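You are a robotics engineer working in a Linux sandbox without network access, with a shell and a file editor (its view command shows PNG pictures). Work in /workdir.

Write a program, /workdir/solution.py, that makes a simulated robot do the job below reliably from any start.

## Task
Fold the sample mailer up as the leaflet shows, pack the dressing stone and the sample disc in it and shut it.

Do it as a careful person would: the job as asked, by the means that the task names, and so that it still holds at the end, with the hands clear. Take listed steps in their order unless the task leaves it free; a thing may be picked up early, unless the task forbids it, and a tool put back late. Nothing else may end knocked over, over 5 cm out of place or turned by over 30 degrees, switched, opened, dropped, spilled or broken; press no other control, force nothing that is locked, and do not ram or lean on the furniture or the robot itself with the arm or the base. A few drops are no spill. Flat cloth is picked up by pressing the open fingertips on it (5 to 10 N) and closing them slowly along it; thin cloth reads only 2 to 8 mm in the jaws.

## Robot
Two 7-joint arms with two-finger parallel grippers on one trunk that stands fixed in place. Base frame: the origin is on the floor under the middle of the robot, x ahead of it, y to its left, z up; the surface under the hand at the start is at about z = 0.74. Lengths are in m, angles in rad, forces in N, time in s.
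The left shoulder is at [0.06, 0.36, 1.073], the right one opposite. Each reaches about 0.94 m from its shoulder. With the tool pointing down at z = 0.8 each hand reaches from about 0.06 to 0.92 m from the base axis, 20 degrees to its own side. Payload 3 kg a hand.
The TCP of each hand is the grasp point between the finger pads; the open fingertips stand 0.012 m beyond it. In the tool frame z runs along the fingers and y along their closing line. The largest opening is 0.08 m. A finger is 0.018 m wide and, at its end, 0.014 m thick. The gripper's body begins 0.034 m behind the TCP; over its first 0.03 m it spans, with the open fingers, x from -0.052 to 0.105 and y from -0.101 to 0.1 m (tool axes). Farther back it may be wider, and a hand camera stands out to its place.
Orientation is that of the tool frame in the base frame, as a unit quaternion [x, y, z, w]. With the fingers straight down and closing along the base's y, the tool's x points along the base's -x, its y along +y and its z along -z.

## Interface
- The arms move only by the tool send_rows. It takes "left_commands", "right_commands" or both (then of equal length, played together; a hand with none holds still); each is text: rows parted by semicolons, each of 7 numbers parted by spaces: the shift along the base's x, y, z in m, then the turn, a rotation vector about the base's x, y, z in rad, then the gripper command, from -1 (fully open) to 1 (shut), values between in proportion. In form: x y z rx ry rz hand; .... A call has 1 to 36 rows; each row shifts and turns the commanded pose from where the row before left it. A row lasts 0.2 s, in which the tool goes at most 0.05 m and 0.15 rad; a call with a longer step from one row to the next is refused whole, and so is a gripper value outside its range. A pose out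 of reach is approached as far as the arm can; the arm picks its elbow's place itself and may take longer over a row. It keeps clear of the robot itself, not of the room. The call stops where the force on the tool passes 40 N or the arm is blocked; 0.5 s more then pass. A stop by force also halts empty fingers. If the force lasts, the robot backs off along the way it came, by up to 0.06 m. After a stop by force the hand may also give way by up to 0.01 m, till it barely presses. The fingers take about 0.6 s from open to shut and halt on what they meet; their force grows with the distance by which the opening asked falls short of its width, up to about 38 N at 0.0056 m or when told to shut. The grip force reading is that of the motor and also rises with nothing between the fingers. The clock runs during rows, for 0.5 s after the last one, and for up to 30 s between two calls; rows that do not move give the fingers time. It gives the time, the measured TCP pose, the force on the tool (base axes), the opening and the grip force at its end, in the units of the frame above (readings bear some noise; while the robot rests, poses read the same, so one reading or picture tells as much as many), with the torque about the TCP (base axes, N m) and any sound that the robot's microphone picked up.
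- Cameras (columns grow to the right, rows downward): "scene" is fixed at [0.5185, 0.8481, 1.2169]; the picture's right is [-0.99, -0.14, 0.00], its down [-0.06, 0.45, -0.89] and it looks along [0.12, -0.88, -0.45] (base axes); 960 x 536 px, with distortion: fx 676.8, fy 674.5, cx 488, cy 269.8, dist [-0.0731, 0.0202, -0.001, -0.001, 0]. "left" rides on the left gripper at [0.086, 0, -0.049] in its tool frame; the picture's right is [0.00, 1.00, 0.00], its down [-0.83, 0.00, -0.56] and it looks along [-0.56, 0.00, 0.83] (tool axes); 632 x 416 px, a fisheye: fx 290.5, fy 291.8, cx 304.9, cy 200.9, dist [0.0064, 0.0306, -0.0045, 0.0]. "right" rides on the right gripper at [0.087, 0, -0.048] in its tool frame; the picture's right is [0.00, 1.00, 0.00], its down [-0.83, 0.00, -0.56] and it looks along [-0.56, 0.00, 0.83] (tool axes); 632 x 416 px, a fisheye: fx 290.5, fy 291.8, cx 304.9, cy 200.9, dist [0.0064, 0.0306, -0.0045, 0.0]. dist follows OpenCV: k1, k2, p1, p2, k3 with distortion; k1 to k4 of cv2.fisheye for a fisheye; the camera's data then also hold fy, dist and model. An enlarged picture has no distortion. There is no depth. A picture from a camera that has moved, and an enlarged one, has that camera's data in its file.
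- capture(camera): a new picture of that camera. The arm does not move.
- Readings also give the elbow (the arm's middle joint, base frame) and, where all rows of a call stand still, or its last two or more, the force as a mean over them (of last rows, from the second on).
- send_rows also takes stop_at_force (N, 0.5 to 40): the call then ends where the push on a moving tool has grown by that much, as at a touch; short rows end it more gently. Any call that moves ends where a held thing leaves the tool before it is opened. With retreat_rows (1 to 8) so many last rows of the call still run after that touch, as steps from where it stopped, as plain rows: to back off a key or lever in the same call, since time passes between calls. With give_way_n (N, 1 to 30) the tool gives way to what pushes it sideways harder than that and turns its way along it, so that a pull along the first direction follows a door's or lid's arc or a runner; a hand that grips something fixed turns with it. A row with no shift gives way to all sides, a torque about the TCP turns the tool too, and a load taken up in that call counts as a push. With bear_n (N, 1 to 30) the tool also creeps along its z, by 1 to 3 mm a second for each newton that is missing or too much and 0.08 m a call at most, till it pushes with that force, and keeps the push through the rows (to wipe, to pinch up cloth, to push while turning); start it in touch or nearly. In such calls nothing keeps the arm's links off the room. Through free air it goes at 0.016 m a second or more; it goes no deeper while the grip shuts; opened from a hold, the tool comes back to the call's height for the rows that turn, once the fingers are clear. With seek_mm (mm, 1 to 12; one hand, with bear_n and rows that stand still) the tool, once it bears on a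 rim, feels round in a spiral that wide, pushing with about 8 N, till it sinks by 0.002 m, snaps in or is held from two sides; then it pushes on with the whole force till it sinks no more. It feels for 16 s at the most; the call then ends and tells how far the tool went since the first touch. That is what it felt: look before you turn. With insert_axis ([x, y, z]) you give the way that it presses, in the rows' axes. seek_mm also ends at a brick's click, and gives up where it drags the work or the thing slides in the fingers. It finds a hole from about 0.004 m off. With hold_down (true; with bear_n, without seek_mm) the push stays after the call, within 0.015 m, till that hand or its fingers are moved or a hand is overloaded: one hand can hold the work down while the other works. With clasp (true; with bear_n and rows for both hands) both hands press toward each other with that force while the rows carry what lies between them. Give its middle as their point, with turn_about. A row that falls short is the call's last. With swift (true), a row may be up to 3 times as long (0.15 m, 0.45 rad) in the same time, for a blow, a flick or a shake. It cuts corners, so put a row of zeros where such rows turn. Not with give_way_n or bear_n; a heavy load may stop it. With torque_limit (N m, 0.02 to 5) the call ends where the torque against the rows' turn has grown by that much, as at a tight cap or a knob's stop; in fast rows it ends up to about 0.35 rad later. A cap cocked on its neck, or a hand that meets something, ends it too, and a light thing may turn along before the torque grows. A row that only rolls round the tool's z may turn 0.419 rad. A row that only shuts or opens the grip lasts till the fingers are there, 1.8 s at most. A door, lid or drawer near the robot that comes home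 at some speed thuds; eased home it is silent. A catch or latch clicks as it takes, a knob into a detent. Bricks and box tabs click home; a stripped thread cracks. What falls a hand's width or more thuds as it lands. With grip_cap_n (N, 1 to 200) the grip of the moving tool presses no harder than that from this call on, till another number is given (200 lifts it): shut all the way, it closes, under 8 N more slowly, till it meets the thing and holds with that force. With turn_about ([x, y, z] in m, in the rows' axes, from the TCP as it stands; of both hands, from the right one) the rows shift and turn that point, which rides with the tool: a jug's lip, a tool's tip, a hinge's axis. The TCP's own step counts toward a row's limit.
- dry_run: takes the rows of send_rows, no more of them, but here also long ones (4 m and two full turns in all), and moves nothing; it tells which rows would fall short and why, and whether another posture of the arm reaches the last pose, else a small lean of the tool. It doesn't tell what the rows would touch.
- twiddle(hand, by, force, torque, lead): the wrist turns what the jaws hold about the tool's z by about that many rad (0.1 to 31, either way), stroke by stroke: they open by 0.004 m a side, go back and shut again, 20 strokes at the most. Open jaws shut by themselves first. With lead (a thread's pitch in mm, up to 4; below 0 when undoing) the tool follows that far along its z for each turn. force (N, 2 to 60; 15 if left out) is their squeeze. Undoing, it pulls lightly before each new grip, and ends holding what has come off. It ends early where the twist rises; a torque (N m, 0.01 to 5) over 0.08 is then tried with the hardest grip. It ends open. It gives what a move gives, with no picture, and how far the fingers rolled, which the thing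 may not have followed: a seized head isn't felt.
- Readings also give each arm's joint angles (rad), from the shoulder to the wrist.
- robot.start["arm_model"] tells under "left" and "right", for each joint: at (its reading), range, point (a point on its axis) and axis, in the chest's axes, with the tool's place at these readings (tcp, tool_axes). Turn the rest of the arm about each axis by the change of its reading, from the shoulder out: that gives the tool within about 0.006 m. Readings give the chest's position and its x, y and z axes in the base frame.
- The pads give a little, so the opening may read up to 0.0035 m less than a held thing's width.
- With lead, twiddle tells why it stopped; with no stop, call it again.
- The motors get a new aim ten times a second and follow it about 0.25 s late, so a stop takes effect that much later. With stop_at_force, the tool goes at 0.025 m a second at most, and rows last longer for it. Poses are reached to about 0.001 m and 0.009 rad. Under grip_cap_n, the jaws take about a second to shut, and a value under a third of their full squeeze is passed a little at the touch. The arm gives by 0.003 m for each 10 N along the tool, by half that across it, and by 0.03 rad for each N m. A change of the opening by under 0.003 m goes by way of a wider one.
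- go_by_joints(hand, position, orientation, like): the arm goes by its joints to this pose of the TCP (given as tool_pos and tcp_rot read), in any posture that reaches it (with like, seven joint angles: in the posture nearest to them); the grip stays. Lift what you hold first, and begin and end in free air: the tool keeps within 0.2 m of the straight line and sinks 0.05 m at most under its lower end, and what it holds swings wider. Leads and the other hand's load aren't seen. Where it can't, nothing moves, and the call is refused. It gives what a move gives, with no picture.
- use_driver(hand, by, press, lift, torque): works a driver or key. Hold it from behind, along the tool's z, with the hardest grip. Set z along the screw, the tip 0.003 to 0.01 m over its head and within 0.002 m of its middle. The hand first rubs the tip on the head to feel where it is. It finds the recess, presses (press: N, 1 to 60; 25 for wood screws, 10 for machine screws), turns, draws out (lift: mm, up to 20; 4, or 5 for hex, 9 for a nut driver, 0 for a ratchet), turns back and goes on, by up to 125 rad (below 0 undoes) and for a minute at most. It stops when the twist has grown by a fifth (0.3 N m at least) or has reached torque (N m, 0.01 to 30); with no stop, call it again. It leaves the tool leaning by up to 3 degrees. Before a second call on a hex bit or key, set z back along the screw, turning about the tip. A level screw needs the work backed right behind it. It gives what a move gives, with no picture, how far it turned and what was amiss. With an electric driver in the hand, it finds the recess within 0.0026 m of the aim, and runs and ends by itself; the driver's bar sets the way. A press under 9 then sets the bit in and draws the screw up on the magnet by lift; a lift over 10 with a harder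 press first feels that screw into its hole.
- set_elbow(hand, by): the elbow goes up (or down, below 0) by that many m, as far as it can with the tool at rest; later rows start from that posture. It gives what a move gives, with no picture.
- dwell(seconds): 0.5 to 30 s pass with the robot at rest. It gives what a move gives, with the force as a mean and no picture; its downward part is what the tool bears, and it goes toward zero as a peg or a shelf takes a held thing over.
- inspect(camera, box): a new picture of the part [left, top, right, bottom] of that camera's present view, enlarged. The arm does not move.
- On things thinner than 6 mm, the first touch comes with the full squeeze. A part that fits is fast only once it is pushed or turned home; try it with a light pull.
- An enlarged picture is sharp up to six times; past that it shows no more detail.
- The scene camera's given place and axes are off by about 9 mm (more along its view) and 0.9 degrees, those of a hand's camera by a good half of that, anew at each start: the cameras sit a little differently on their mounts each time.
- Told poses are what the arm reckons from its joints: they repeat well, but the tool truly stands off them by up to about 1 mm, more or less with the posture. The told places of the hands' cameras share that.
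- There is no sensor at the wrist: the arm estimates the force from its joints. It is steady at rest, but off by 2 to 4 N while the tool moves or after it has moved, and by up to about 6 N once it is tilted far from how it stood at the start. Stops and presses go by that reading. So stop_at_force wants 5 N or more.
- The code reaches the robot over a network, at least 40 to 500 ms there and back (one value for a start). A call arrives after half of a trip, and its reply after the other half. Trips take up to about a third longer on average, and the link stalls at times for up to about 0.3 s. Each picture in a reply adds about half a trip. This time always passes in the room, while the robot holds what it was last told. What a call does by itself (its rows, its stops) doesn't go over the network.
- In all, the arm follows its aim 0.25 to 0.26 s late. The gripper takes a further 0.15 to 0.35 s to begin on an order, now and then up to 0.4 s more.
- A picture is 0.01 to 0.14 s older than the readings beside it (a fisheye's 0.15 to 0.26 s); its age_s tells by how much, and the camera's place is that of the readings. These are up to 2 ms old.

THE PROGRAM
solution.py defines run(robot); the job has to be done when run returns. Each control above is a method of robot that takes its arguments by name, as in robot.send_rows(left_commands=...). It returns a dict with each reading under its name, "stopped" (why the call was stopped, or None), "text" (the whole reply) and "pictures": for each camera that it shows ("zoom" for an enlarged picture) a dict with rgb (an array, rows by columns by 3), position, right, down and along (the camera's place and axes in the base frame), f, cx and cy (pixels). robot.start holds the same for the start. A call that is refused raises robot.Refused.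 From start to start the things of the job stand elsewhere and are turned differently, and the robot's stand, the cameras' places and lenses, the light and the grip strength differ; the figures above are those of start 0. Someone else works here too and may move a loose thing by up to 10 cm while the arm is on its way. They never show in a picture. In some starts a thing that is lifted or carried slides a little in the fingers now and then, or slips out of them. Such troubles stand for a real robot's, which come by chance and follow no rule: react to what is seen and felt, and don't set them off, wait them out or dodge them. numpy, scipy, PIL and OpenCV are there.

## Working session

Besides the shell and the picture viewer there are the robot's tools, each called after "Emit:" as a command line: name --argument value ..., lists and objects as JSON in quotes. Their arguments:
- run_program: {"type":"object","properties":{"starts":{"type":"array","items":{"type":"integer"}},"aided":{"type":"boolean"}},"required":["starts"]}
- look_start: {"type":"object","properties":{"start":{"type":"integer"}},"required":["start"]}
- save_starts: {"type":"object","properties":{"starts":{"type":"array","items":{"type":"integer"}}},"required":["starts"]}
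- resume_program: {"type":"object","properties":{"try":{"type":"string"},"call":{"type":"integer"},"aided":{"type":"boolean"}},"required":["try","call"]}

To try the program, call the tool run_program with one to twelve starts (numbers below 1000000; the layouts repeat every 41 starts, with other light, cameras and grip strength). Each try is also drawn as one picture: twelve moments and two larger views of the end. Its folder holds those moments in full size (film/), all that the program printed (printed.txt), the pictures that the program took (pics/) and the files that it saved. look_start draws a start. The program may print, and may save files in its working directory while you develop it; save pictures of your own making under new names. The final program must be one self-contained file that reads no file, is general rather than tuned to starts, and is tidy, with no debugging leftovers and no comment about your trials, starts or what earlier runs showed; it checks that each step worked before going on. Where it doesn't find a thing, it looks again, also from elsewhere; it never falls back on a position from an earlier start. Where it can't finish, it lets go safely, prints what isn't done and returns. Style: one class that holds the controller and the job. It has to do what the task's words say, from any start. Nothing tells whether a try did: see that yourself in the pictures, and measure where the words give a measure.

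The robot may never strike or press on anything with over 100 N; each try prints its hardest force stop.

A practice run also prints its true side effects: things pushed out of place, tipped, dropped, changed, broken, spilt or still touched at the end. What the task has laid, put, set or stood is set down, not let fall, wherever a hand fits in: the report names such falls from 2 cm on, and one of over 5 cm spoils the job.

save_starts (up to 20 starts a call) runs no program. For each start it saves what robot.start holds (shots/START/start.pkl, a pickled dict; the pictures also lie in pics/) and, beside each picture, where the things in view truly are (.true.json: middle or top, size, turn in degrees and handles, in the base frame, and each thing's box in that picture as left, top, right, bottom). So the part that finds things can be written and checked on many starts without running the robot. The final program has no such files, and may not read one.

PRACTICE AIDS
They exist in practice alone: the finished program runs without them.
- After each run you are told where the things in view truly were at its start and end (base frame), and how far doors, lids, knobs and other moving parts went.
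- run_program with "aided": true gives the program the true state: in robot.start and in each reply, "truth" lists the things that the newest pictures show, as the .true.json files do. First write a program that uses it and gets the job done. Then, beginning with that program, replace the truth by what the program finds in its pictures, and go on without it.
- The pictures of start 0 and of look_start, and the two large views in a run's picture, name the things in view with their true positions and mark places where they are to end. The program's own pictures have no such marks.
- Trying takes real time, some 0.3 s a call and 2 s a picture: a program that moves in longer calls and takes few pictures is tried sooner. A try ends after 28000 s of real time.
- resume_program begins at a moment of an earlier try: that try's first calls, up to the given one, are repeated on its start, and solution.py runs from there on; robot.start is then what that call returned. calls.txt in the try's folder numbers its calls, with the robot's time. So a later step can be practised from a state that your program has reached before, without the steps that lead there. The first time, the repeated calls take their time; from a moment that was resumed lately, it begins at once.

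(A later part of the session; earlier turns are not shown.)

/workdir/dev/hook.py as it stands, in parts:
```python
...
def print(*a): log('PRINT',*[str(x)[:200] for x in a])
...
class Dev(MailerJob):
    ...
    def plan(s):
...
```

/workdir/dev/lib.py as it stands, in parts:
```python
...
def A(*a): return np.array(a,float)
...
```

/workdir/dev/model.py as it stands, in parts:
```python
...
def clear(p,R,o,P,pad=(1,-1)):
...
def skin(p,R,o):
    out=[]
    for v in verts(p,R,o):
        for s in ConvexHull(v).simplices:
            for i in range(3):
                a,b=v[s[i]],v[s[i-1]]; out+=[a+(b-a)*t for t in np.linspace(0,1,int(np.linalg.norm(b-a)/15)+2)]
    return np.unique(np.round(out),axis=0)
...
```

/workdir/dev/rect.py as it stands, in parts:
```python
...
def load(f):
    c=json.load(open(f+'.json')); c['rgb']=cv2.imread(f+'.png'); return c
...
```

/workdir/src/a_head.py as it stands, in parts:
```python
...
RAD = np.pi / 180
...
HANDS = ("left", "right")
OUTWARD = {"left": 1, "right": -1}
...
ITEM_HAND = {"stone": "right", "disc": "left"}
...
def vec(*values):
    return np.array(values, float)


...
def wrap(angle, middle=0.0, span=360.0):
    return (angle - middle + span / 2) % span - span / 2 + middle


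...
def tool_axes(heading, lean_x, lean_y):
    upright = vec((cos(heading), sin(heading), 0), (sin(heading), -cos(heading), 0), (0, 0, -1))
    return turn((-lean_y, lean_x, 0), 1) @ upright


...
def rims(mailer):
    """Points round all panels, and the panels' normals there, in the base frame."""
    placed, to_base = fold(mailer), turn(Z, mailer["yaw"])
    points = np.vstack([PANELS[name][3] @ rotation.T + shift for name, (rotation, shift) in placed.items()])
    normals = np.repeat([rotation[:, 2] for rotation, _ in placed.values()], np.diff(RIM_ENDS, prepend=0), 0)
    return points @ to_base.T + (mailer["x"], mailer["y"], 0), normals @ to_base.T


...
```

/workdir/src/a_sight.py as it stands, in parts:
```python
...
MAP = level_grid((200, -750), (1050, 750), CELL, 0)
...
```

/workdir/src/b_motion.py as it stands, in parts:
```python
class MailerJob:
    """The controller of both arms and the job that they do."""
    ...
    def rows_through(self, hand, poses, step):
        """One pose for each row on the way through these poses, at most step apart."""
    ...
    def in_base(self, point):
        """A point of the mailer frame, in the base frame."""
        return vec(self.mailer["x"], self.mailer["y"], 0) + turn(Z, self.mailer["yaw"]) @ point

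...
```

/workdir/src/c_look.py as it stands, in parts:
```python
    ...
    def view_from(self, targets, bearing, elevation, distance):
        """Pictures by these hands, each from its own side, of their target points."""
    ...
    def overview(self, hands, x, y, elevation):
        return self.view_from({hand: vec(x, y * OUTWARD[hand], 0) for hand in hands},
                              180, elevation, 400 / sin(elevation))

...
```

```bash
cd /workdir && wc -l src/*.py && cat > dev/fake.py <<'E'
"kinematic dry run of the whole flow: reach, heading range, hand-hand distance, fly collisions"
import sys,glob,pickle; sys.path.insert(0,'dev')
import model as M
from scipy.spatial import cKDTree
exec(''.join(open(f).read() for f in sorted(glob.glob('src/*.py'))))
np.set_printoptions(precision=0,suppress=True,linewidth=200)
SK=M.skin(np.zeros(3),np.eye(3),60); SK=SK[np.unique(np.round(SK/14),axis=0,return_index=True)[1]]; TREE=cKDTree(SK)
def where():
    f=sys._getframe(2); o=[]
    while f and f.f_code.co_name not in('attempt','run','go'):
        if f.f_code.co_name[0]!='<' and f.f_code.co_name not in o[-1:]: o.append(f.f_code.co_name)
        f=f.f_back
    return '.'.join(o[::-1])
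class Fake(MailerJob):
    def __init__(s,l):
        s.aim={'left':vec(590,320,274,180,0,0,80),'right':vec(577,-130,330,-180,0,0,80)}
        MailerJob.__init__(s,type('R',(),{'start':None})); s.l=l; s.bad={}; s.t=0; s.pics=0
    def measured(s,h): p=s.aim[h].copy(); p[6]=p[6] or (32 if s.carried or 'pick' in where() else 3); return p
    def give(s,h): return np.zeros(3)
    def bear_down(s,*a): s.t+=1
    def feel(s,h,p): s.move({h:p[0]}); return 3
    def wait(s,t): s.t+=t
    def pictures(s,h): s.pics+=len(h); return []
    def spot(s,*a,**k): return True
    def flag(s,k,v):
        k=k+' '+s.w; s.bad[k]=max(s.bad.get(k,-1e9),round(v))
    def move(s,paths,step=45.):
        rows={h:s.rows_through(h,p,step) for h,p in paths.items()}; s.w=where(); n=max(map(len,rows.values())); s.t+=0.8+0.2*n
        P=rims(s.mailer)[0]
        for i in range(n):
            for h,r in rows.items():
                p=r[min(i,len(r)-1)]; A=tool_axes(*p[3:6])
                if Rotation.from_matrix(A@tool_axes(*s.aim[h][3:6]).T).magnitude()>0.149: s.flag('turn',1)
                s.aim[h]=p; up=-A[:,2]; d=p[:3]+207*up-(60,360*OUTWARD[h],333); rad=d-up*(d@up); w=np.linalg.norm(d-88*rad/np.linalg.norm(rad))
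                if w>700: s.flag('reach '+h,w)
                if w<300: s.flag('near '+h,-w)
                ang=np.arctan2(np.cross(rad,A[:,0])@up,rad@A[:,0])/RAD; e=abs(wrap(ang-90*OUTWARD[h]))
                if e>150: s.flag('yaw '+h,e)
                if s.w.endswith('fly') and 2<i<len(r) and DETAIL:
                    c=M.clear(p[:3],A,p[6],P)
                    if c<8: s.flag('hit '+h,-c)
            a,b=s.aim['left'],s.aim['right']
            if np.linalg.norm((a-b)[:3])<330 and (i%2 or i==n-1):
                d=TREE.query((SK@tool_axes(*a[3:6]).T+a[:3]-b[:3])@tool_axes(*b[3:6]),distance_upper_bound=50)[0].min()
                if d<40: s.flag('apart',-d)
    def look(s,*c):
        free=dict.fromkeys([h for h in HANDS if h not in s.holds],s.in_base((0,25,45)))
        for b in (125,80)[:3-len(free)]: s.view_from(free,b,48,390)
    def survey(s):
        l=s.l; s.overview(HANDS,490,230,86); s.overview(HANDS,770,200,58)
        s.mailer.update(x=1000*l['m']['centre'][0],y=1000*l['m']['centre'][1],yaw=l['m']['yaw'])
        mid=dict.fromkeys(HANDS,s.in_base((0,60,0))); s.view_from(mid,125,52,420); s.view_from(mid,70,52,340)
        far=min(970,1000*l['leaf'][:,0].min()); near=np.clip(far-460,280,480)
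        s.room=np.minimum(MAP[...,0]-near,np.hypot(np.maximum(far-MAP[...,0],0),np.maximum(abs(MAP[...,1])-220,0)))
        s.bench={"flat": vec(max(min(580, far - 260), near + 195), 0),"box": vec(max(min(560, far - 280), near + 110), 0)}
        s.items={k:vec(*(1000*vec(*l[k]['centre'][:2])),l[k]['yaw']) for k in ITEM_HAND}
    def go(s):
        for d,act,ch,ok in s.plan():
            act(); m=s.mailer
            if 'crease' in d: m['front']=45
            if 'raise the front' in d: m['front']=87
            if 'roll' in d: h=d.split()[2]; m.update({h+' outer':90,h+' top':81,h+' inner':98})
            if 'wing' in d: m[d.split()[2]+' wing']=94
            if ch is not None: s.look()
            if 'pack' in d: s.items[d.split()[2]]=s.in_base((0,0,0))
            if not ok(): print('NOT OK',d)
misfit=lambda *a:0
L=pickle.load(open('dev/layouts.pkl','rb')); DETAIL=len(sys.argv)>1; allb={}
for k in (map(int,sys.argv[1:]) if DETAIL else L):
    j=Fake(L[k])
    try: j.go()
    except Setback as e: print(k,e)
    for a,v in j.bad.items(): allb.setdefault(a,[]).append((v,k))
print('time',j.t,'pics',j.pics)
for a,v in sorted(allb.items()): print(a,len(v),sorted(v)[::-1][:4])
E
time python3 dev/fake.py 16 0; time python3 dev/fake.py
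```

```text
  155 src/a_head.py
  184 src/a_sight.py
  177 src/b_motion.py
   81 src/c_look.py
  294 src/d_fold.py
   98 src/e_items.py
  101 src/f_shut.py
   69 src/g_run.py
 1159 total
time 721.3999999999997 pics 58
apart crease_walls.tip_floor 2 [(-21, 16), (-21, 0)]
apart fold_ears.fold_ear 2 [(-28, 16), (-28, 0)]
apart fold_wing.hold_for.pinch_front.fly 2 [(-4, 16), (-4, 0)]
apart pack 2 [(-14, 16), (-14, 0)]
apart pack.drop_off 2 [(-18, 16), (-18, 0)]
apart pack.drop_off.grip 2 [(-14, 16), (-14, 0)]
apart packed.view_from.fly 2 [(-26, 16), (-26, 0)]
apart raise_back 2 [(-2, 16), (-2, 0)]
apart raise_back.press_flap.press_on.land.fly 2 [(-26, 16), (-26, 0)]
apart roll_side 2 [(-36, 16), (-36, 0)]
apart roll_side.grip 2 [(-36, 16), (-36, 0)]
hit left fold_ears.fold_ear.fly 2 [(4, 16), (4, 0)]
hit right fold_ears.fold_ear.fly 2 [(4, 16), (4, 0)]
reach left lay_across 1 [(714, 0)]
reach left look.view_from.fly 1 [(710, 0)]
yaw left drag 1 [(153, 0)]
yaw left drag.pinch_front 1 [(154, 0)]
yaw left drag.pinch_front.fly 1 [(151, 0)]
yaw left drag.pinch_front.pinch.grip 1 [(154, 0)]
yaw right drag 1 [(156, 16)]
yaw right drag.pinch_front 1 [(157, 16)]
yaw right drag.pinch_front.fly 1 [(154, 16)]
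yaw right drag.pinch_front.pinch.grip 1 [(157, 16)]
time 716.6 pics 58
apart crease_walls.tip_floor 41 [(-21, 40), (-21, 39), (-21, 38), (-21, 37)]
apart fold_ears.fold_ear 41 [(-28, 40), (-28, 39), (-28, 38), (-28, 37)]
apart fold_wing.hold_for.pinch_front.fly 41 [(-4, 40), (-4, 39), (-4, 38), (-4, 37)]
apart pack 41 [(-14, 40), (-14, 39), (-14, 38), (-14, 37)]
apart pack.drop_off 41 [(-18, 40), (-18, 39), (-18, 38), (-18, 37)]
apart pack.drop_off.grip 41 [(-14, 40), (-14, 39), (-14, 38), (-14, 37)]
apart packed.view_from.fly 41 [(-26, 40), (-26, 39), (-26, 38), (-26, 37)]
apart raise_back 41 [(-2, 40), (-2, 39), (-2, 38), (-2, 37)]
apart raise_back.press_flap.press_on.land.fly 41 [(-26, 40), (-26, 39), (-26, 38), (-26, 37)]
apart roll_side 41 [(-36, 40), (-36, 39), (-36, 38), (-36, 37)]
apart roll_side.grip 41 [(-36, 40), (-36, 39), (-36, 38), (-36, 37)]
near left crease_walls.fly 9 [(-255, 17), (-255, 15), (-265, 3), (-274, 6)]
near left crease_walls.press_flap.press_on.land.fly 9 [(-266, 17), (-266, 15), (-275, 3), (-283, 6)]
near left crease_walls.press_on.land.fly 2 [(-295, 17), (-295, 15)]
near left drag.pinch_front.fly 2 [(-293, 17), (-293, 15)]
near left drag.release.let_go 2 [(-280, 15), (-292, 17)]
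near left fold_ears.fold_ear 5 [(-263, 15), (-272, 17), (-287, 3), (-292, 24)]
near left fold_ears.fold_ear.fly 3 [(-267, 15), (-280, 17), (-298, 3)]
near left fold_ears.fold_ear.reach_in 11 [(-226, 15), (-237, 17), (-253, 3), (-258, 24)]
near left fold_ears.fold_ear.reach_in.fly 14 [(-219, 15), (-230, 17), (-246, 3), (-251, 24)]
near left fold_ears.hold_for.pinch_front.fly 2 [(-279, 15), (-291, 17)]
near left fold_ears.hold_for.release.let_go 2 [(-280, 15), (-292, 17)]
near left fold_wing.hold_for.pinch_front.fly 2 [(-279, 15), (-291, 17)]
near left lay_across 2 [(-270, 17), (-281, 15)]
near left lay_across.fly 1 [(-249, 17)]
near left lay_across.land 1 [(-263, 17)]
near left lay_across.land.fly 1 [(-258, 17)]
near left look.view_from.fly 10 [(-253, 15), (-265, 8), (-270, 17), (-281, 3)]
near left pack.look.view_from.fly 3 [(-267, 15), (-279, 17), (-297, 3)]
near left pack.pick 1 [(-300, 8)]
near left pack.pick.fly 3 [(-291, 8), (-295, 15), (-299, 17)]
near left pack.release.let_go 2 [(-281, 15), (-293, 17)]
near left park.pick 1 [(-220, 8)]
near left park.pick.fly 1 [(-214, 8)]
near left park.pick.grip 1 [(-234, 8)]
near left park.set_down 1 [(-241, 8)]
near left park.set_down.drop_off 1 [(-293, 8)]
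near left raise_back 2 [(-283, 17), (-283, 15)]
near left raise_back.reach_in.fly 8 [(-258, 17), (-258, 15), (-276, 3), (-291, 6)]
near left raise_lid.look.view_from.fly 3 [(-267, 15), (-279, 17), (-297, 3)]
near left raise_lid.press_rim.press_on.land.fly 2 [(-276, 15), (-288, 17)]
near left raise_lid.release.let_go 2 [(-280, 15), (-292, 17)]
near left roll_side.hold_for.pinch_front.fly 2 [(-279, 15), (-291, 17)]
near left roll_side.raise_side 2 [(-278, 15), (-291, 17)]
near left roll_side.raise_side.feel 1 [(-299, 15)]
near left roll_side.raise_side.reach_in 1 [(-288, 15)]
near left roll_side.raise_side.reach_in.fly 2 [(-273, 15), (-286, 17)]
near left survey.view_from.fly 1 [(-284, 17)]
near left tuck_in.release 2 [(-285, 15), (-298, 17)]
near right crease_walls.fly 5 [(-268, 24), (-286, 7), (-296, 25), (-298, 8)]
near right crease_walls.press_flap.press_on.land.fly 2 [(-278, 24), (-295, 7)]
near right fold_ears.fold_ear 5 [(-263, 15), (-272, 17), (-287, 3), (-292, 24)]
near right fold_ears.fold_ear.fly 1 [(-294, 15)]
near right fold_ears.fold_ear.reach_in 11 [(-226, 15), (-237, 17), (-253, 3), (-258, 24)]
near right fold_ears.fold_ear.reach_in.fly 14 [(-219, 15), (-230, 17), (-246, 3), (-251, 24)]
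near right fold_ears.hold_for.pinch_front.fly 2 [(-279, 15), (-291, 17)]
near right fold_wing.hold_for.pinch_front.fly 2 [(-277, 15), (-289, 17)]
near right fold_wing.hold_for.release.let_go 2 [(-280, 15), (-292, 17)]
near right fold_wing.reach_in.fly 2 [(-270, 15), (-283, 17)]
near right lay_across.fly 2 [(-292, 7), (-296, 23)]
near right look.view_from.fly 5 [(-275, 24), (-281, 23), (-288, 17), (-294, 15)]
near right pack 1 [(-277, 22)]
near right pack.look.view_from.fly 1 [(-295, 15)]
near right pack.pick 1 [(-267, 22)]
near right pack.pick.fly 1 [(-258, 22)]
near right pack.pick.grip 1 [(-279, 22)]
near right pack.rest.fly 1 [(-300, 15)]
near right park.pick 2 [(-265, 22), (-294, 10)]
near right park.pick.fly 4 [(-260, 22), (-290, 10), (-299, 24), (-300, 19)]
near right park.pick.grip 1 [(-277, 22)]
near right park.rest.fly 2 [(-260, 22), (-298, 10)]
near right park.set_down 2 [(-261, 22), (-298, 10)]
near right park.set_down.drop_off 1 [(-260, 22)]
near right park.set_down.drop_off.grip 1 [(-279, 22)]
near right raise_back.press_flap.press_on.land.fly 2 [(-294, 17), (-294, 15)]
near right raise_back.reach_in.fly 1 [(-281, 24)]
near right raise_lid.look.view_from.fly 1 [(-295, 15)]
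near right roll_side.hold_for.release.let_go 2 [(-281, 15), (-293, 17)]
near right roll_side.raise_side 2 [(-278, 15), (-291, 17)]
near right roll_side.raise_side.feel 1 [(-299, 15)]
near right roll_side.raise_side.reach_in 1 [(-288, 15)]
near right roll_side.raise_side.reach_in.fly 3 [(-267, 15), (-280, 17), (-298, 3)]
near right survey.view_from.fly 2 [(-286, 23), (-287, 7)]
reach left lay_across 4 [(739, 32), (739, 18), (718, 2), (714, 0)]
reach left look.view_from.fly 4 [(735, 32), (735, 18), (714, 2), (710, 0)]
reach right lay_across 2 [(726, 35), (701, 11)]
reach right look.view_from.fly 6 [(723, 32), (723, 21), (723, 18), (722, 35)]
reach right open_lid 3 [(708, 32), (708, 21), (708, 18)]
reach right open_lid.let_go 5 [(718, 32), (718, 21), (718, 18), (706, 9)]
reach right open_lid.let_go.grip 3 [(708, 32), (708, 21), (708, 18)]
yaw left crease_walls.fly 2 [(151, 17), (151, 15)]
yaw left crease_walls.press_flap.press_on.land 16 [(166, 17), (166, 15), (164, 3), (162, 6)]
yaw left crease_walls.press_flap.press_on.land.fly 13 [(164, 17), (164, 15), (162, 3), (160, 6)]
yaw left drag 22 [(169, 17), (169, 15), (167, 3), (166, 6)]
yaw left drag.pinch_front 22 [(169, 17), (169, 15), (167, 3), (166, 22)]
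yaw left drag.pinch_front.fly 22 [(167, 17), (167, 15), (165, 3), (163, 22)]
yaw left drag.pinch_front.pinch.grip 22 [(169, 17), (169, 15), (167, 3), (166, 22)]
yaw left look.view_from.fly 19 [(163, 17), (163, 15), (161, 3), (160, 24)]
yaw left raise_back.press_flap.press_on.land 10 [(163, 24), (159, 7), (157, 25), (157, 8)]
yaw left raise_back.press_flap.press_on.land.fly 9 [(161, 24), (157, 7), (155, 25), (155, 8)]
yaw left raise_back.release 10 [(163, 24), (159, 7), (157, 25), (157, 8)]
yaw left raise_front.release 16 [(166, 17), (166, 15), (164, 3), (162, 6)]
yaw right crease_walls.press_flap.press_on.land 10 [(163, 24), (159, 7), (157, 25), (157, 8)]
yaw right crease_walls.press_flap.press_on.land.fly 9 [(161, 24), (157, 7), (155, 25), (155, 8)]
yaw right drag 19 [(167, 24), (164, 7), (162, 36), (162, 25)]
yaw right drag.pinch_front 19 [(167, 24), (164, 7), (162, 36), (162, 25)]
yaw right drag.pinch_front.fly 16 [(164, 24), (161, 7), (160, 25), (160, 8)]
yaw right drag.pinch_front.pinch.grip 19 [(167, 24), (164, 7), (162, 36), (162, 25)]
yaw right look.view_from.fly 21 [(163, 17), (163, 15), (160, 24), (160, 3)]
yaw right raise_back.press_flap.press_on.land 16 [(166, 17), (166, 15), (164, 3), (162, 6)]
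yaw right raise_back.press_flap.press_on.land.fly 13 [(164, 17), (164, 15), (162, 3), (160, 6)]
yaw right raise_back.release 16 [(166, 17), (166, 15), (164, 3), (162, 6)]
yaw right raise_front.release 10 [(163, 24), (159, 7), (157, 25), (157, 8)]
real	0m4.902s
user	0m4.846s
sys	0m0.101s

real	0m58.209s
user	0m58.128s
sys	0m0.090s
```

```bash
cd /workdir && wc -l src/*.py && cat src/a_head.py src/a_sight.py
```

```text
  155 src/a_head.py
  184 src/a_sight.py
  177 src/b_motion.py
   81 src/c_look.py
  294 src/d_fold.py
   98 src/e_items.py
  101 src/f_shut.py
   69 src/g_run.py
 1159 total
"""Folds the sample mailer, packs the dressing stone and the sample disc, and shuts it.

Lengths are in mm and angles in degrees; heights count from the table.
The mailer frame has its origin under the middle of the floor panel, u along its long side
and v toward the lid. A hand pose is [x, y, z, heading, lean x, lean y, opening]: the TCP, the
side that the hand camera is on, and how far the wrist leans over toward x and y.
"""
import contextlib
import itertools
from functools import partial

import cv2
import numpy as np
from scipy.optimize import least_squares
from scipy.spatial.transform import Rotation

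RAD = np.pi / 180
X, Y, Z = np.eye(3)
TABLE = 740.0
HANDS = ("left", "right")
OUTWARD = {"left": 1, "right": -1}
OTHER = {"left": "right", "right": "left"}
ITEM_HAND = {"stone": "right", "disc": "left"}
ITEM_HEIGHT = 17.0
OPEN = 80.0
TIP = 12.0
PAD = 13.5
PAD_CORNERS = np.array([(x, y, z) for x, z in ((-8, 7), (8, 7), (-9, 6), (9, 6), (-9, -11), (9, -11))
                        for y in (-PAD / 2, PAD / 2)])


class Setback(Exception):
    """A step of the job did not go as planned."""


def vec(*values):
    return np.array(values, float)


def cos(angle):
    return np.cos(angle * RAD)


def sin(angle):
    return np.sin(angle * RAD)


def wrap(angle, middle=0.0, span=360.0):
    return (angle - middle + span / 2) % span - span / 2 + middle


def turn(axis, angle):
    return cv2.Rodrigues(np.asarray(axis, float) * (angle * RAD))[0]


def tool_axes(heading, lean_x, lean_y):
    upright = vec((cos(heading), sin(heading), 0), (sin(heading), -cos(heading), 0), (0, 0, -1))
    return turn((-lean_y, lean_x, 0), 1) @ upright


def tool_angles(axes):
    up = -axes[:, 2]
    side = np.hypot(up[0], up[1]) + 1e-12
    lean_x, lean_y = up[:2] / side * np.arctan2(side, up[2]) / RAD
    camera = turn((lean_y, -lean_x, 0), 1) @ axes[:, 0]
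    return np.arctan2(camera[1], camera[0]) / RAD, lean_x, lean_y


def blend(table, key):
    """The row of a table that lies at this value of its first column, without that column."""
    table = np.array(table, float)
    return np.array([np.interp(key, table[:, 0], column) for column in table.T[1:]])


def steps(first, last, size):
    return np.linspace(first, last, int(np.ceil(abs(last - first) / size)) + 1)


def raised(pose, height):
    return pose + vec(0, 0, height, 0, 0, 0, 0)


def span(panel, first, last):
    """The states that a panel may be in."""
    return [{panel: angle} for angle in steps(first, last, 4)]


def cut_panels():
    """name -> (parent, a point of the crease, the crease's axis, outline) of the flat blank."""
    panels = {}

    def add(name, parent, crease, outward, outline):
        corners = cv2.convexHull(np.float32(outline))[:, 0]
        rim = np.vstack([np.linspace(a, b, int(np.linalg.norm(b - a) / 6) + 1, endpoint=False)
                         for a, b in zip(corners, np.roll(corners, -1, 0))])
        panels[name] = (parent, vec(*crease, 1.5), np.cross(vec(*outward, 0), Z), np.c_[rim, np.full(len(rim), 1.5)])

    def both(half):
        return half + [(-u, v) for u, v in half]

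    add("floor", None, (0, 54), (0, -1), both([(93.3, -54), (93.3, 54)]))
    add("front", "floor", (0, -54), (0, -1), both([(90, -114.4), (90, -54)]))
    add("back", "floor", (0, 54), (0, 1), both([(90, 54), (90, 115)]))
    add("lid", "back", (0, 115), (0, 1), both([(82, 115), (82, 219.6)]))
    add("tuck", "lid", (0, 219.6), (0, 1),
        both([(79.5, 219.6), (79.5, 254), (77, 264), (69.5, 271.5), (59.5, 274)]))
    ear = ((0, 2.5), (49.3, 6.5), (49.3, 43), (24, 57), (0, 58.5))
    wing = ((0, 3.5), (9, 4.5), (19, 9), (28, 16), (38, 26), (46, 36), (53, 47), (53, 82), (3, 99), (0, 99))
    for side, s in (("right ", 1), ("left ", -1)):
        for wall, f in (("front", -1), ("back", 1)):
            add(side + wall + " ear", wall, (s * 90, f * 84.5), (s, 0),
                [(s * (90 + out), f * (54 + up)) for out, up in ear])
        for name, parent, rim in (("outer", "floor", ((93.3, 55), (154.3, 55))),
                                  ("top", side + "outer", ((154.3, 51), (161.1, 51))),
                                  ("inner", side + "top", ((161.1, 51), (219.3, 48)))):
            add(side + name, parent, (s * rim[0][0], 0), (s, 0),
                [(s * u, f * v) for u, v in rim for f in (1, -1)])
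        add(side + "wing", "lid", (s * 82, 166.3), (s, 0), [(s * (82 + out), 115 + up) for out, up in wing])
    return panels


PANELS = cut_panels()
RIM_ENDS = np.cumsum([len(panel[3]) for panel in PANELS.values()])
RIM_OF = dict(zip(PANELS, np.split(np.arange(RIM_ENDS[-1]), RIM_ENDS[:-1])))
RIM_NEXT = np.concatenate([np.roll(indices, -1) for indices in RIM_OF.values()])
TIPPED = [{"floor": angle * tipped, "back": angle} for angle in range(0, 60, 3) for tipped in (0, 1)]


def fold(angles):
    """name -> (rotation, shift) that takes a panel from the flat blank to its folded place."""
    placed = {None: (np.eye(3), np.zeros(3))}
    for name, (parent, crease, axis, _) in PANELS.items():
        rotation, shift = placed[parent]
        bend = turn(axis, angles.get(name, 0.0))
        placed[name] = (rotation @ bend, shift + rotation @ (crease - bend @ crease))
    del placed[None]
    return placed


def rims(mailer):
    """Points round all panels, and the panels' normals there, in the base frame."""
    placed, to_base = fold(mailer), turn(Z, mailer["yaw"])
    points = np.vstack([PANELS[name][3] @ rotation.T + shift for name, (rotation, shift) in placed.items()])
    normals = np.repeat([rotation[:, 2] for rotation, _ in placed.values()], np.diff(RIM_ENDS, prepend=0), 0)
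    return points @ to_base.T + (mailer["x"], mailer["y"], 0), normals @ to_base.T


def in_corner(corner, stage, slack, height):
    """The pose with the shut fingertips in an inner corner of the flat blank, when that lies at (x, y, yaw)."""
    (u, v, way_u, way_v), (x, y, yaw) = corner, stage
    stand_off = vec(7 * abs(cos(yaw)) + PAD * abs(sin(yaw)), 7 * abs(sin(yaw)) + PAD * abs(cos(yaw))) + slack
    spot = turn(Z, yaw) @ (u + way_u * stand_off[0], v + way_v * stand_off[1], height + TIP)
    return vec(*(spot + (x, y, 0)), 180, 0, 0, 0)


def project(view, points, mount=None):
    """The pixels at which points appear. The mount is how far the camera sits off its told place."""
    mount = view["mount"] if mount is None else mount
    x, y, z = np.moveaxis(((points - view["place"]) @ view["axes"] - mount[:3]) @ turn(mount[3:], 1), -1, 0)
    side = np.hypot(x, y) + 1e-9
    angle = np.minimum(np.arctan2(side, z), 1.9)
    scale = angle * np.polyval([*view["dist"][::-1], 1], angle ** 2) / side
    return np.stack([view["f"] * x * scale + view["cx"], view["fy"] * y * scale + view["cy"]], -1)


def sample(image, pixels):
    return cv2.remap(image, np.float32(pixels), None, cv2.INTER_LINEAR)


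def shades(rgb):
    """Lightness, warmth (red over blue) and greenness, all as logarithms."""
    red, green, blue = np.moveaxis(np.log(np.float32(rgb) + 10), -1, 0)
    return np.dstack([(red + green + blue) / 3, red - blue, green - (red + blue) / 2])


def level_grid(low, high, size, height):
    x, y = np.meshgrid(np.arange(low[0], high[0], size), np.arange(low[1], high[1], size), indexing="ij")
    return np.dstack([x, y, np.full(x.shape, height)])


CELL = 5
MAP = level_grid((200, -750), (1050, 750), CELL, 0)
FINGER_ROW = 265


def covered(view, points):
    """The pixels that the mailer covers."""
    mask = np.zeros(view["card"].shape, np.uint8)
    for panel in np.split(np.int32(project(view, points) * 8), RIM_ENDS[:-1]):
        cv2.fillPoly(mask, [panel], 1, shift=3)
    return mask


def overlap(views, mailer):
    """Grows with the card, and falls with the table, that is seen where this mailer would be."""
    points = rims(mailer)[0]
    return sum(view["card"][covered(view, points).view(bool)].sum() for view in views)


def climb(views, mailer, strides, rounds=3):
    """Changes the named measures of the mailer, in ever shorter strides, while its overlap grows."""
    best = overlap(views, mailer)
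    for scale in 0.5 ** np.arange(rounds):
        before = -np.inf
        while best > before:
            before = best
            for name, sign in itertools.product(strides, (1, -1)):
                other = {**mailer, name: mailer[name] + sign * scale * strides[name]}
                score = overlap(views, other)
                if score > best + 10:
                    mailer, best = other, score
    return mailer


def find_edges(view, mailer, reach):
    """Pairs points of the mailer's silhouette with the nearest border between card and table."""
    points, normals = rims(mailer)
    pixels, mask = project(view, points), covered(view, points) * np.float32(1)
    across = (pixels[RIM_NEXT] - pixels) @ ((0, 1), (-1, 0))
    across /= np.linalg.norm(across, axis=1, keepdims=True) + 1e-9
    thickness = np.abs(((project(view, points + 1.5 * normals) - pixels) * across).sum(1))
    index, outward = np.tile(np.arange(len(points)), 2), np.r_[across, -across]
    middle = (pixels + pixels[RIM_NEXT])[index] / 2

    def along(image, offsets):
        return sample(image, middle[:, None] + (thickness[index, None] + offsets)[..., None] * outward[:, None])

    offsets = np.arange(-reach, reach + 0.1, 0.25)
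    drop = along(view["tint"], offsets - 1) - along(view["tint"], offsets + 1)
    border = (along(view["card"], offsets - 2.5) > 0.5) & (along(view["card"], offsets + 3.5) < -0.6)
    best = np.argmax(drop * border * (1 - 0.4 * (offsets / reach) ** 2), 1)
    free = along(mask, vec(2.5, 4, 6)).max(1) < 0.5
    good = free & border[np.arange(len(best)), best] & (np.abs(offsets[best]) < reach)
    return index[good], outward[good], ((middle * outward).sum(1) + offsets[best])[good]


def refine(views, mailer, doubts, mounts=(), reaches=(8, 4)):
    """Fits the named measures of the mailer, and any camera mounts given, to the edges in the pictures.

    Returns the mailer, and for each picture the number of edge points that agree with it.
    """
    names, prior = list(doubts), vec(*(mailer[name] for name in doubts), *np.zeros(6 * len(mounts)))
    spread = vec(*doubts.values(), *(6, 6, 6, 0.7, 0.7, 0.7) * len(mounts))

    def misses(values):
        points = rims({**mailer, **dict(zip(names, values))})[0]
        points = (points + points[RIM_NEXT]) / 2
        moved = {id(mount): part for mount, part in zip(mounts, values[len(names):].reshape(-1, 6))}
        return [(project(view, points[index], moved.get(id(view["mount"]))) * outward).sum(1) - found
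                for view, (index, outward, found) in zip(views, edges)]

    values = prior
    for reach in reaches:
        edges = [find_edges(view, mailer, reach) for view in views]
        values = least_squares(lambda v: np.concatenate([*misses(v), (v - prior) / spread]), values,
                               loss="cauchy", f_scale=reach / 5, x_scale=spread, max_nfev=12).x
        mailer = {**mailer, **dict(zip(names, values))}
        for mount, part in zip(mounts, values[len(names):].reshape(-1, 6)):
            mount[:] = part
    return mailer, [int((np.abs(miss) < 1.5).sum()) for miss in misses(values)]


def item_pattern(name, yaw, size):
    """Lightness and greenness of an item's top, against those of its surroundings."""
    half = {"stone": 58, "disc": 34}[name]
    along, across = np.abs(np.moveaxis(level_grid((-half, -half), (half + 1, half + 1), size, 0) @ turn(Z, yaw), -1, 0)[:2])
    if name == "stone":
        body, label = [np.clip(np.minimum(length - along, 16 - across) / size + 0.5, 0, 1) for length in (50, 22)]
        return np.float32(np.dstack([0.8 * label + 0.1 * body, body - label]))
    radius = np.hypot(along, across)
    ring = (radius > 5.5) & (radius < 11.5)
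    return np.float32(np.dstack([1.1 * ring - 0.8 * (radius < 28), 2 * ring]))


def match_item(view, name, low, high, size, height, yaws):
    """How well, where and at what yaw an item fits best in this part of a level plane."""
    grid = level_grid(low, high, size, height)
    image = shades(cv2.GaussianBlur(sample(np.float32(view["rgb"]), project(view, grid)), (0, 0), 2 / size))
    image = image[..., ::2] * np.float32((1, 6))
    image += np.random.default_rng(0).normal(0, 0.05, image.shape).astype(np.float32)
    found = []
    for yaw in yaws:
        pattern = item_pattern(name, yaw, size)
        _, score, _, (column, row) = cv2.minMaxLoc(cv2.matchTemplate(image, pattern, cv2.TM_CCOEFF_NORMED))
        found.append((score, *grid[row + len(pattern) // 2, column + len(pattern) // 2, :2], yaw))
    return max(found)


def read_picture(picture, mount, table=None):
    """Adds the camera's pose to a picture, and for each pixel whether it shows card (1) or table (-1)."""
    view = dict(picture, mount=mount, place=1000 * vec(*picture["position"]) - TABLE * Z,
                axes=vec(picture["right"], picture["down"], picture["along"]).T)
    rgb = cv2.GaussianBlur(np.float32(picture["rgb"]), (0, 0), 0.8)
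    lightness, warmth, _ = np.moveaxis(shades(rgb), -1, 0)
    view["table"] = np.percentile(warmth, 18) if table is None else table
    view["card"] = np.float32(np.interp(warmth - view["table"], (0.22, 0.36, 0.55, 0.7), (-1, -0.2, -0.2, 1))
                              * np.clip(2 * (lightness - 2.6), 0, 1))
    view["tint"] = rgb[..., 0] - rgb[..., 2] * np.float32(np.exp(view["table"] + 0.1))
    return view


def misfit(views, mailer):
    """The share of this mailer's silhouette in which the pictures show the table."""
    inside = np.concatenate([view["card"][covered(view, rims(mailer)[0]).view(bool)] for view in views])
    return ((inside < -0.6).sum() + 200) / ((np.abs(inside) > 0.6).sum() + 200)


def fit_mailer(views, mailer, choices):
    """The state of the mailer that suits the pictures best, near the given one."""
    for stride in (8, 2):
        for states in choices:
            mailer = max(({**mailer, **state} for state in states), key=lambda state: overlap(views, state))
        mailer = climb(views, mailer, {"x": stride, "y": stride, "yaw": stride / 2}, 2)
    panels = {"front", "back", "lid", "tuck", *(name for states in choices for name in states[0])}
    return refine(views, mailer, {"x": 5, "y": 5, "yaw": 2, **dict.fromkeys(sorted(panels), 1.5)})[0]


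def find_mailer(views, mailer):
    """Searches the whole table for a mailer that is folded like the given one."""
    card = sum(sample(view["card"], project(view, MAP)) for view in views)
    middle = MAP[np.unravel_index(cv2.GaussianBlur(card, (0, 0), 14).argmax(), card.shape)]
    guesses = []
    for yaw in range(0, 360, 30):
        x, y, _ = middle - rims({**mailer, "x": 0, "y": 0, "yaw": yaw})[0].mean(0)
        guesses.append(climb(views, {**mailer, "x": x, "y": y, "yaw": yaw}, {"x": 20, "y": 20, "yaw": 8}, 1))
    return climb(views, max(guesses, key=lambda guess: overlap(views, guess)), {"x": 8, "y": 8, "yaw": 4})


def table_room(views, mailer):
    """For each cell of the map, how far it is from the table's edge and from things that stand on the table."""
    bare = np.uint8(sum(sample(view["card"][:FINGER_ROW], project(view, MAP)) < -0.6 for view in views) > 0)
    bare = cv2.morphologyEx(cv2.medianBlur(bare, 5), cv2.MORPH_OPEN, np.ones((9, 9)))
    table = cv2.fillConvexPoly(np.zeros_like(bare), cv2.convexHull(cv2.findNonZero(bare)), 1)
    for panel in np.split(np.int32((rims(mailer)[0] - MAP[0, 0])[:, 1::-1] / CELL), RIM_ENDS[:-1]):
        cv2.fillPoly(bare, [panel], 1)
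    bare = table * cv2.morphologyEx(bare, cv2.MORPH_CLOSE, np.ones((19, 19)))
    return CELL * cv2.distanceTransform(np.pad(bare, 1), cv2.DIST_L2, 5)[1:-1, 1:-1]
```

```bash
cd /workdir && cat src/b_motion.py src/c_look.py
```

```text
class MailerJob:
    """The controller of both arms and the job that they do."""

    def __init__(self, robot):
        self.robot = robot
        self.reading = robot.start
        self.aim = {hand: self.measured(hand) for hand in HANDS}
        self.heard = ""
        self.mounts = {hand: np.zeros(6) for hand in HANDS}
        self.table_warmth = {}
        self.mailer = dict.fromkeys((*PANELS, "x", "y", "yaw"), 0.0)
        self.items = {}
        self.room = None
        self.bench = None
        self.side = 1
        self.holds = {}
        self.carried = None

    # ------------------------------------------------------------------ moving

    def measured(self, hand):
        heading, lean_x, lean_y = tool_angles(Rotation.from_quat(self.reading[hand + "_tcp_rot"]).as_matrix())
        place = 1000 * np.array(self.reading[hand + "_tool_pos"]) - TABLE * Z
        return vec(*place, wrap(heading, 90 * OUTWARD[hand]), lean_x, lean_y, 1000 * self.reading[hand + "_width"])

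    def give(self, hand):
        """How far something keeps the hand from its aim."""
        return (self.measured(hand) - self.aim[hand])[:3]

    def rows_through(self, hand, poses, step):
        """One pose for each row on the way through these poses, at most step apart."""
        rows, last = [], self.aim[hand]
        for pose in np.array(poses, float).reshape(-1, 7):
            pose[3] = wrap(pose[3], 90 * OUTWARD[hand])
            change = pose - last
            swing = np.hypot(1.1 * change[3], 1.3 * np.hypot(*change[4:6]))
            count = max(1, int(np.ceil(max(np.linalg.norm(change[:3]) / step, swing / 7.5) - 1e-6)))
            rows += [np.r_[row[:6], pose[6]] for row in np.linspace(last, pose, count + 1)[1:]]
            last = pose
        return rows

    def move(self, paths, step=45.0):
        """Takes each hand through its poses, both at once."""
        rows = {hand: self.rows_through(hand, poses, step) for hand, poses in paths.items()}
        count = max(map(len, rows.values()))
        for first in range(0, count, 36):
            commands, aim = {}, dict(self.aim)
            for hand, poses in rows.items():
                lines = []
                for index in range(first, min(count, first + 36)):
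                    last, pose = aim[hand], poses[min(index, len(poses) - 1)].copy()
                    pose[:3] = last[:3] + np.round(pose[:3] - last[:3], 1)
                    swing = Rotation.from_matrix(tool_axes(*pose[3:6]) @ tool_axes(*last[3:6]).T).as_rotvec()
                    grip = np.clip(1 - 2 * pose[6] / OPEN, -1, 1)
                    lines.append(" ".join("%.6f" % n for n in (*(pose - last)[:3] / 1000, *swing, grip)))
                    aim[hand] = pose
                commands[hand + "_commands"] = "; ".join(lines)
            try:
                self.reading = self.robot.send_rows(**commands)
            except self.robot.Refused as refusal:
                raise Setback(f"a move was refused: {refusal}") from None
            self.aim = aim
            self.heard += self.reading["text"]
            short = any(np.abs(self.measured(hand) - aim[hand])[:6].max() > 14 for hand in rows)
            if self.reading["stopped"] or short:
                self.aim = {hand: np.r_[self.measured(hand)[:6], aim[hand][6]] for hand in HANDS}
                raise Setback(self.reading["stopped"] or "a pose was out of reach")

    def fly(self, poses, height=None):
        """Takes hands up, by default well above the mailer, across, and down to their poses."""
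        height = height or 70 + rims(self.mailer)[0][:, 2].max()
        paths = {}
        for hand, pose in poses.items():
            up, over = (raised(end, max(height - end[2], 0)) for end in (self.aim[hand], pose))
            paths[hand] = [up] * int(up[2] > self.aim[hand][2]) + [over] * int(over[2] > pose[2]) + [pose]
        self.move(paths)

    def shifted(self, hand, by=(0, 0, 0), back=0.0, width=None):
        """The hand's pose, shifted in the base frame and drawn back along its fingers."""
        pose = self.aim[hand].copy()
        pose[:3] += vec(*by) - back * tool_axes(*pose[3:6])[:, 2]
        pose[6] = pose[6] if width is None else width
        return pose

    def grip(self, hand, width):
        self.move({hand: self.shifted(hand, width=width)})
        return self.measured(hand)[6]

    def pinch(self, hand):
        if not 1.2 < self.grip(hand, 0) < 6:
            raise Setback("the fingers missed the card")

    def let_go(self, hand):
        self.grip(hand, 40)
        self.move({hand: self.shifted(hand, (0, 0, 15), back=50)}, step=25)

    def wait(self, seconds):
        self.reading = self.robot.dwell(seconds=seconds)
        self.heard += self.reading["text"]

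    def in_base(self, point):
        """A point of the mailer frame, in the base frame."""
        return vec(self.mailer["x"], self.mailer["y"], 0) + turn(Z, self.mailer["yaw"]) @ point

    def in_mailer(self, place):
        return (place[:2] - self.in_base((0, 0, 0))[:2]) @ turn(Z, self.mailer["yaw"])[:2, :2]

    def at(self, point, tool, width, spot=(0, 0, TIP)):
        """The pose that puts a spot of the tool on a point of the mailer frame.

        Everything is given as for work on the mailer's right side, and is mirrored when self.side is -1.
        """
        place = (vec(*point) - tool_axes(*tool) @ vec(*spot)) * (self.side, 1, 1)
        heading = tool[0] if self.side > 0 else 180 - tool[0]
        lean = turn(Z, self.mailer["yaw"]) @ (self.side * tool[1], tool[2], 0)
        return vec(*self.in_base(place), heading + self.mailer["yaw"], *lean[:2], width)

    def against(self, point, normal, tool, finger, width=OPEN):
        """The pose that lays one finger's pad against a face, over this point of it."""
        reach = (PAD_CORNERS @ tool_axes(*tool).T @ -vec(*normal)).max()
        return self.at(vec(*point) + reach * vec(*normal), tool, width, (0, finger * (width + PAD) / 2, TIP - 7))

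    def behind(self, panel, flat, angles, tool):
        """The pose that lays the outer pad against the outside of a panel, at a point of the flat blank."""
        rotation, shift = fold(angles)[panel]
        return self.against(rotation @ vec(*flat, 0) + shift, -rotation[:, 2], tool, -1)

    def reach_in(self, hand, pose, height=None, back=55.0):
        """Flies to behind a pose and goes the last stretch slowly, along the fingers."""
        self.fly({hand: pose - back * np.r_[tool_axes(*pose[3:6])[:, 2], 0, 0, 0, 0]}, height)
        self.move({hand: pose}, step=10)

    def land(self, poses, height=None):
        """Lowers hands gently on to poses that lie a little under what they meet."""
        self.fly({hand: raised(pose, 35) for hand, pose in poses.items()}, height)
        heights = (22, 14, 9, 6.5, 5, 3.7, 2.4, 1.2, 0)
        self.move({hand: [raised(pose, h) for h in heights] for hand, pose in poses.items()})

    def bear_down(self, hand, sag=8.0):
        """Presses a landed hand down until its arm gives by this much."""
        self.move({hand: raised(self.aim[hand], np.clip(self.give(hand)[2] - sag, -6, 3))}, step=1.2)

    def feel(self, hand, poses):
        """Goes slowly along poses in a line till something resists, and tells how far before the first that was."""
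        way_back = (poses[0] - poses[-1])[:3] / np.linalg.norm((poses[0] - poses[-1])[:3])
        for pose in poses:
            self.move({hand: pose}, step=1.5)
            if self.give(hand) @ way_back > 1.4:
                return (self.measured(hand) - poses[0])[:3] @ way_back
        raise Setback("the finger did not meet the card's edge")

    def release(self, *hands):
        """Takes these hands off the mailer, if they hold it."""
        for hand in hands:
            place = self.holds.pop(hand, None)
            if place:
                self.move({hand: self.shifted(hand, self.give(hand))}, step=3)
            if place == "front":
                self.let_go(hand)
            elif place:
                self.move({hand: self.shifted(hand, (0, 0, 15), back=50)}, step=15)

    def withdraw(self):
        """Sets down what is carried, lets go of the mailer and backs both hands away from it."""
        self.holds = {}
        with contextlib.suppress(Setback):
            if self.carried:
                self.set_down(self.items[self.carried])
        for hand in sorted(HANDS, key=lambda hand: self.give(hand)[2]):
            with contextlib.suppress(Setback):
                self.move({hand: self.shifted(hand, self.give(hand))}, step=3)
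                width = self.measured(hand)[6]
                if 1.2 < width < 20:
                    self.grip(hand, width + 24)
                if self.aim[hand][2] < 260:
                    self.move({hand: self.shifted(hand, (0, 0, 20), back=50)}, step=12)

    # ------------------------------------------------------------------ looking

    def pictures(self, hands):
        self.wait(0.5)
        views = []
        for hand in hands:
            picture = self.robot.capture(camera=hand)["pictures"][hand]
            views.append(read_picture(picture, self.mounts[hand], self.table_warmth.get(hand)))
            self.table_warmth[hand] = views[-1]["table"]
        return views

    def view_from(self, targets, bearing, elevation, distance):
        """Pictures by these hands, each from its own side, of their target points."""
        poses = {}
        for hand, target in targets.items():
            side = vec(cos(bearing), OUTWARD[hand] * sin(bearing), 0)
            tool = (OUTWARD[hand] * bearing, *(62 - elevation) * side[:2])
            camera = target + distance * (cos(elevation) * side + sin(elevation) * Z)
            poses[hand] = vec(*(camera - tool_axes(*tool) @ (86, 0, -49)), *tool, OPEN)
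        self.fly(poses)
        return self.pictures(targets)

    def overview(self, hands, x, y, elevation):
        return self.view_from({hand: vec(x, y * OUTWARD[hand], 0) for hand in hands},
                              180, elevation, 400 / sin(elevation))

    def survey(self):
        """Finds the blank, learns from it how the hand cameras sit on their mounts, and maps the table."""
        for mount in self.mounts.values():
            mount[:] = 0
        wide = self.overview(HANDS, 490, 230, 86) + self.overview(HANDS, 770, 200, 58)
        self.mailer = find_mailer(wide, self.mailer)
        middle = dict.fromkeys(HANDS, self.in_base((0, 60, 0)))
        close = self.view_from(middle, 125, 52, 420) + self.view_from(middle, 70, 52, 340)
        self.mailer, agreeing = refine(wide + close, self.mailer, {"x": 10, "y": 10, "yaw": 3},
                                       list(self.mounts.values()), (14, 8, 4, 3))
        if min(agreeing[4:]) < 150 or sum(agreeing[:2]) < 200:
            raise Setback("the blank was not seen in one place from all sides")
        self.room = table_room(wide, self.mailer)
        clear = self.room[:, np.abs(MAP[0, :, 1]) < 250] > 0
        near = MAP[np.argmax(clear[:, 35:-35].all(1)), 0, 0]
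        far = MAP[np.flatnonzero(clear.mean(1) > 0.95).max(initial=0), 0, 0]
        self.bench = {"flat": vec(max(min(580, far - 260), near + 195), 0),
                      "box": vec(max(min(560, far - 280), near + 110), 0)}
        for name in ITEM_HAND:
            self.spot(name, wide)
        return True

    def look(self, *choices):
        """Measures the mailer anew with the free hands. Each choice lists states that some panels may be in."""
        free = dict.fromkeys([hand for hand in HANDS if hand not in self.holds], self.in_base((0, 25, 45)))
        for bearings, distance in (((125, 80), 390), ((140, 100), 470)):
            views = [view for bearing in bearings[:3 - len(free)] for view in self.view_from(free, bearing, 48, distance)]
            mailer = fit_mailer(views, self.mailer, choices)
            if misfit(views, mailer) > 0.05:
                other = fit_mailer(views, find_mailer(views, self.mailer), choices)
                mailer = max(mailer, other, key=lambda state: overlap(views, state))
            if misfit(views, mailer) < 0.1:
                self.mailer = mailer
                return
        raise Setback("the mailer was not found in the pictures")

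    def spot(self, name, views, around=None, reach=80, base=0.0):
        """Looks for an item on the whole table or near a place, and notes where it is."""
        low, high = (MAP[0, 0], MAP[-1, -1]) if around is None else (around[:2] - reach - 60, around[:2] + reach + 60)
        turns = vec(*range(-9, 9)) if name == "stone" else vec(0)
        matches = [match_item(view, name, low, high, 2, base + ITEM_HEIGHT, 10 * turns) for view in views]
        _, x, y, yaw = max(matches)
        score, *place = match_item(views[matches.index(max(matches))], name, (x - 66, y - 66), (x + 66, y + 66),
                                   1, base + ITEM_HEIGHT, yaw + turns)
        if score > 0.45:
            self.items[name] = vec(*place)
        return score > 0.45

    def search(self, name):
        """Looks for an item from one place after another."""
        for x, y, elevation in ((520, 320, 82), (680, 280, 70), (520, 520, 82), (540, 180, 82)):
            if self.spot(name, self.overview([ITEM_HAND[name]], x, y, elevation)):
                return
        raise Setback(f"the {name} was not found")
```

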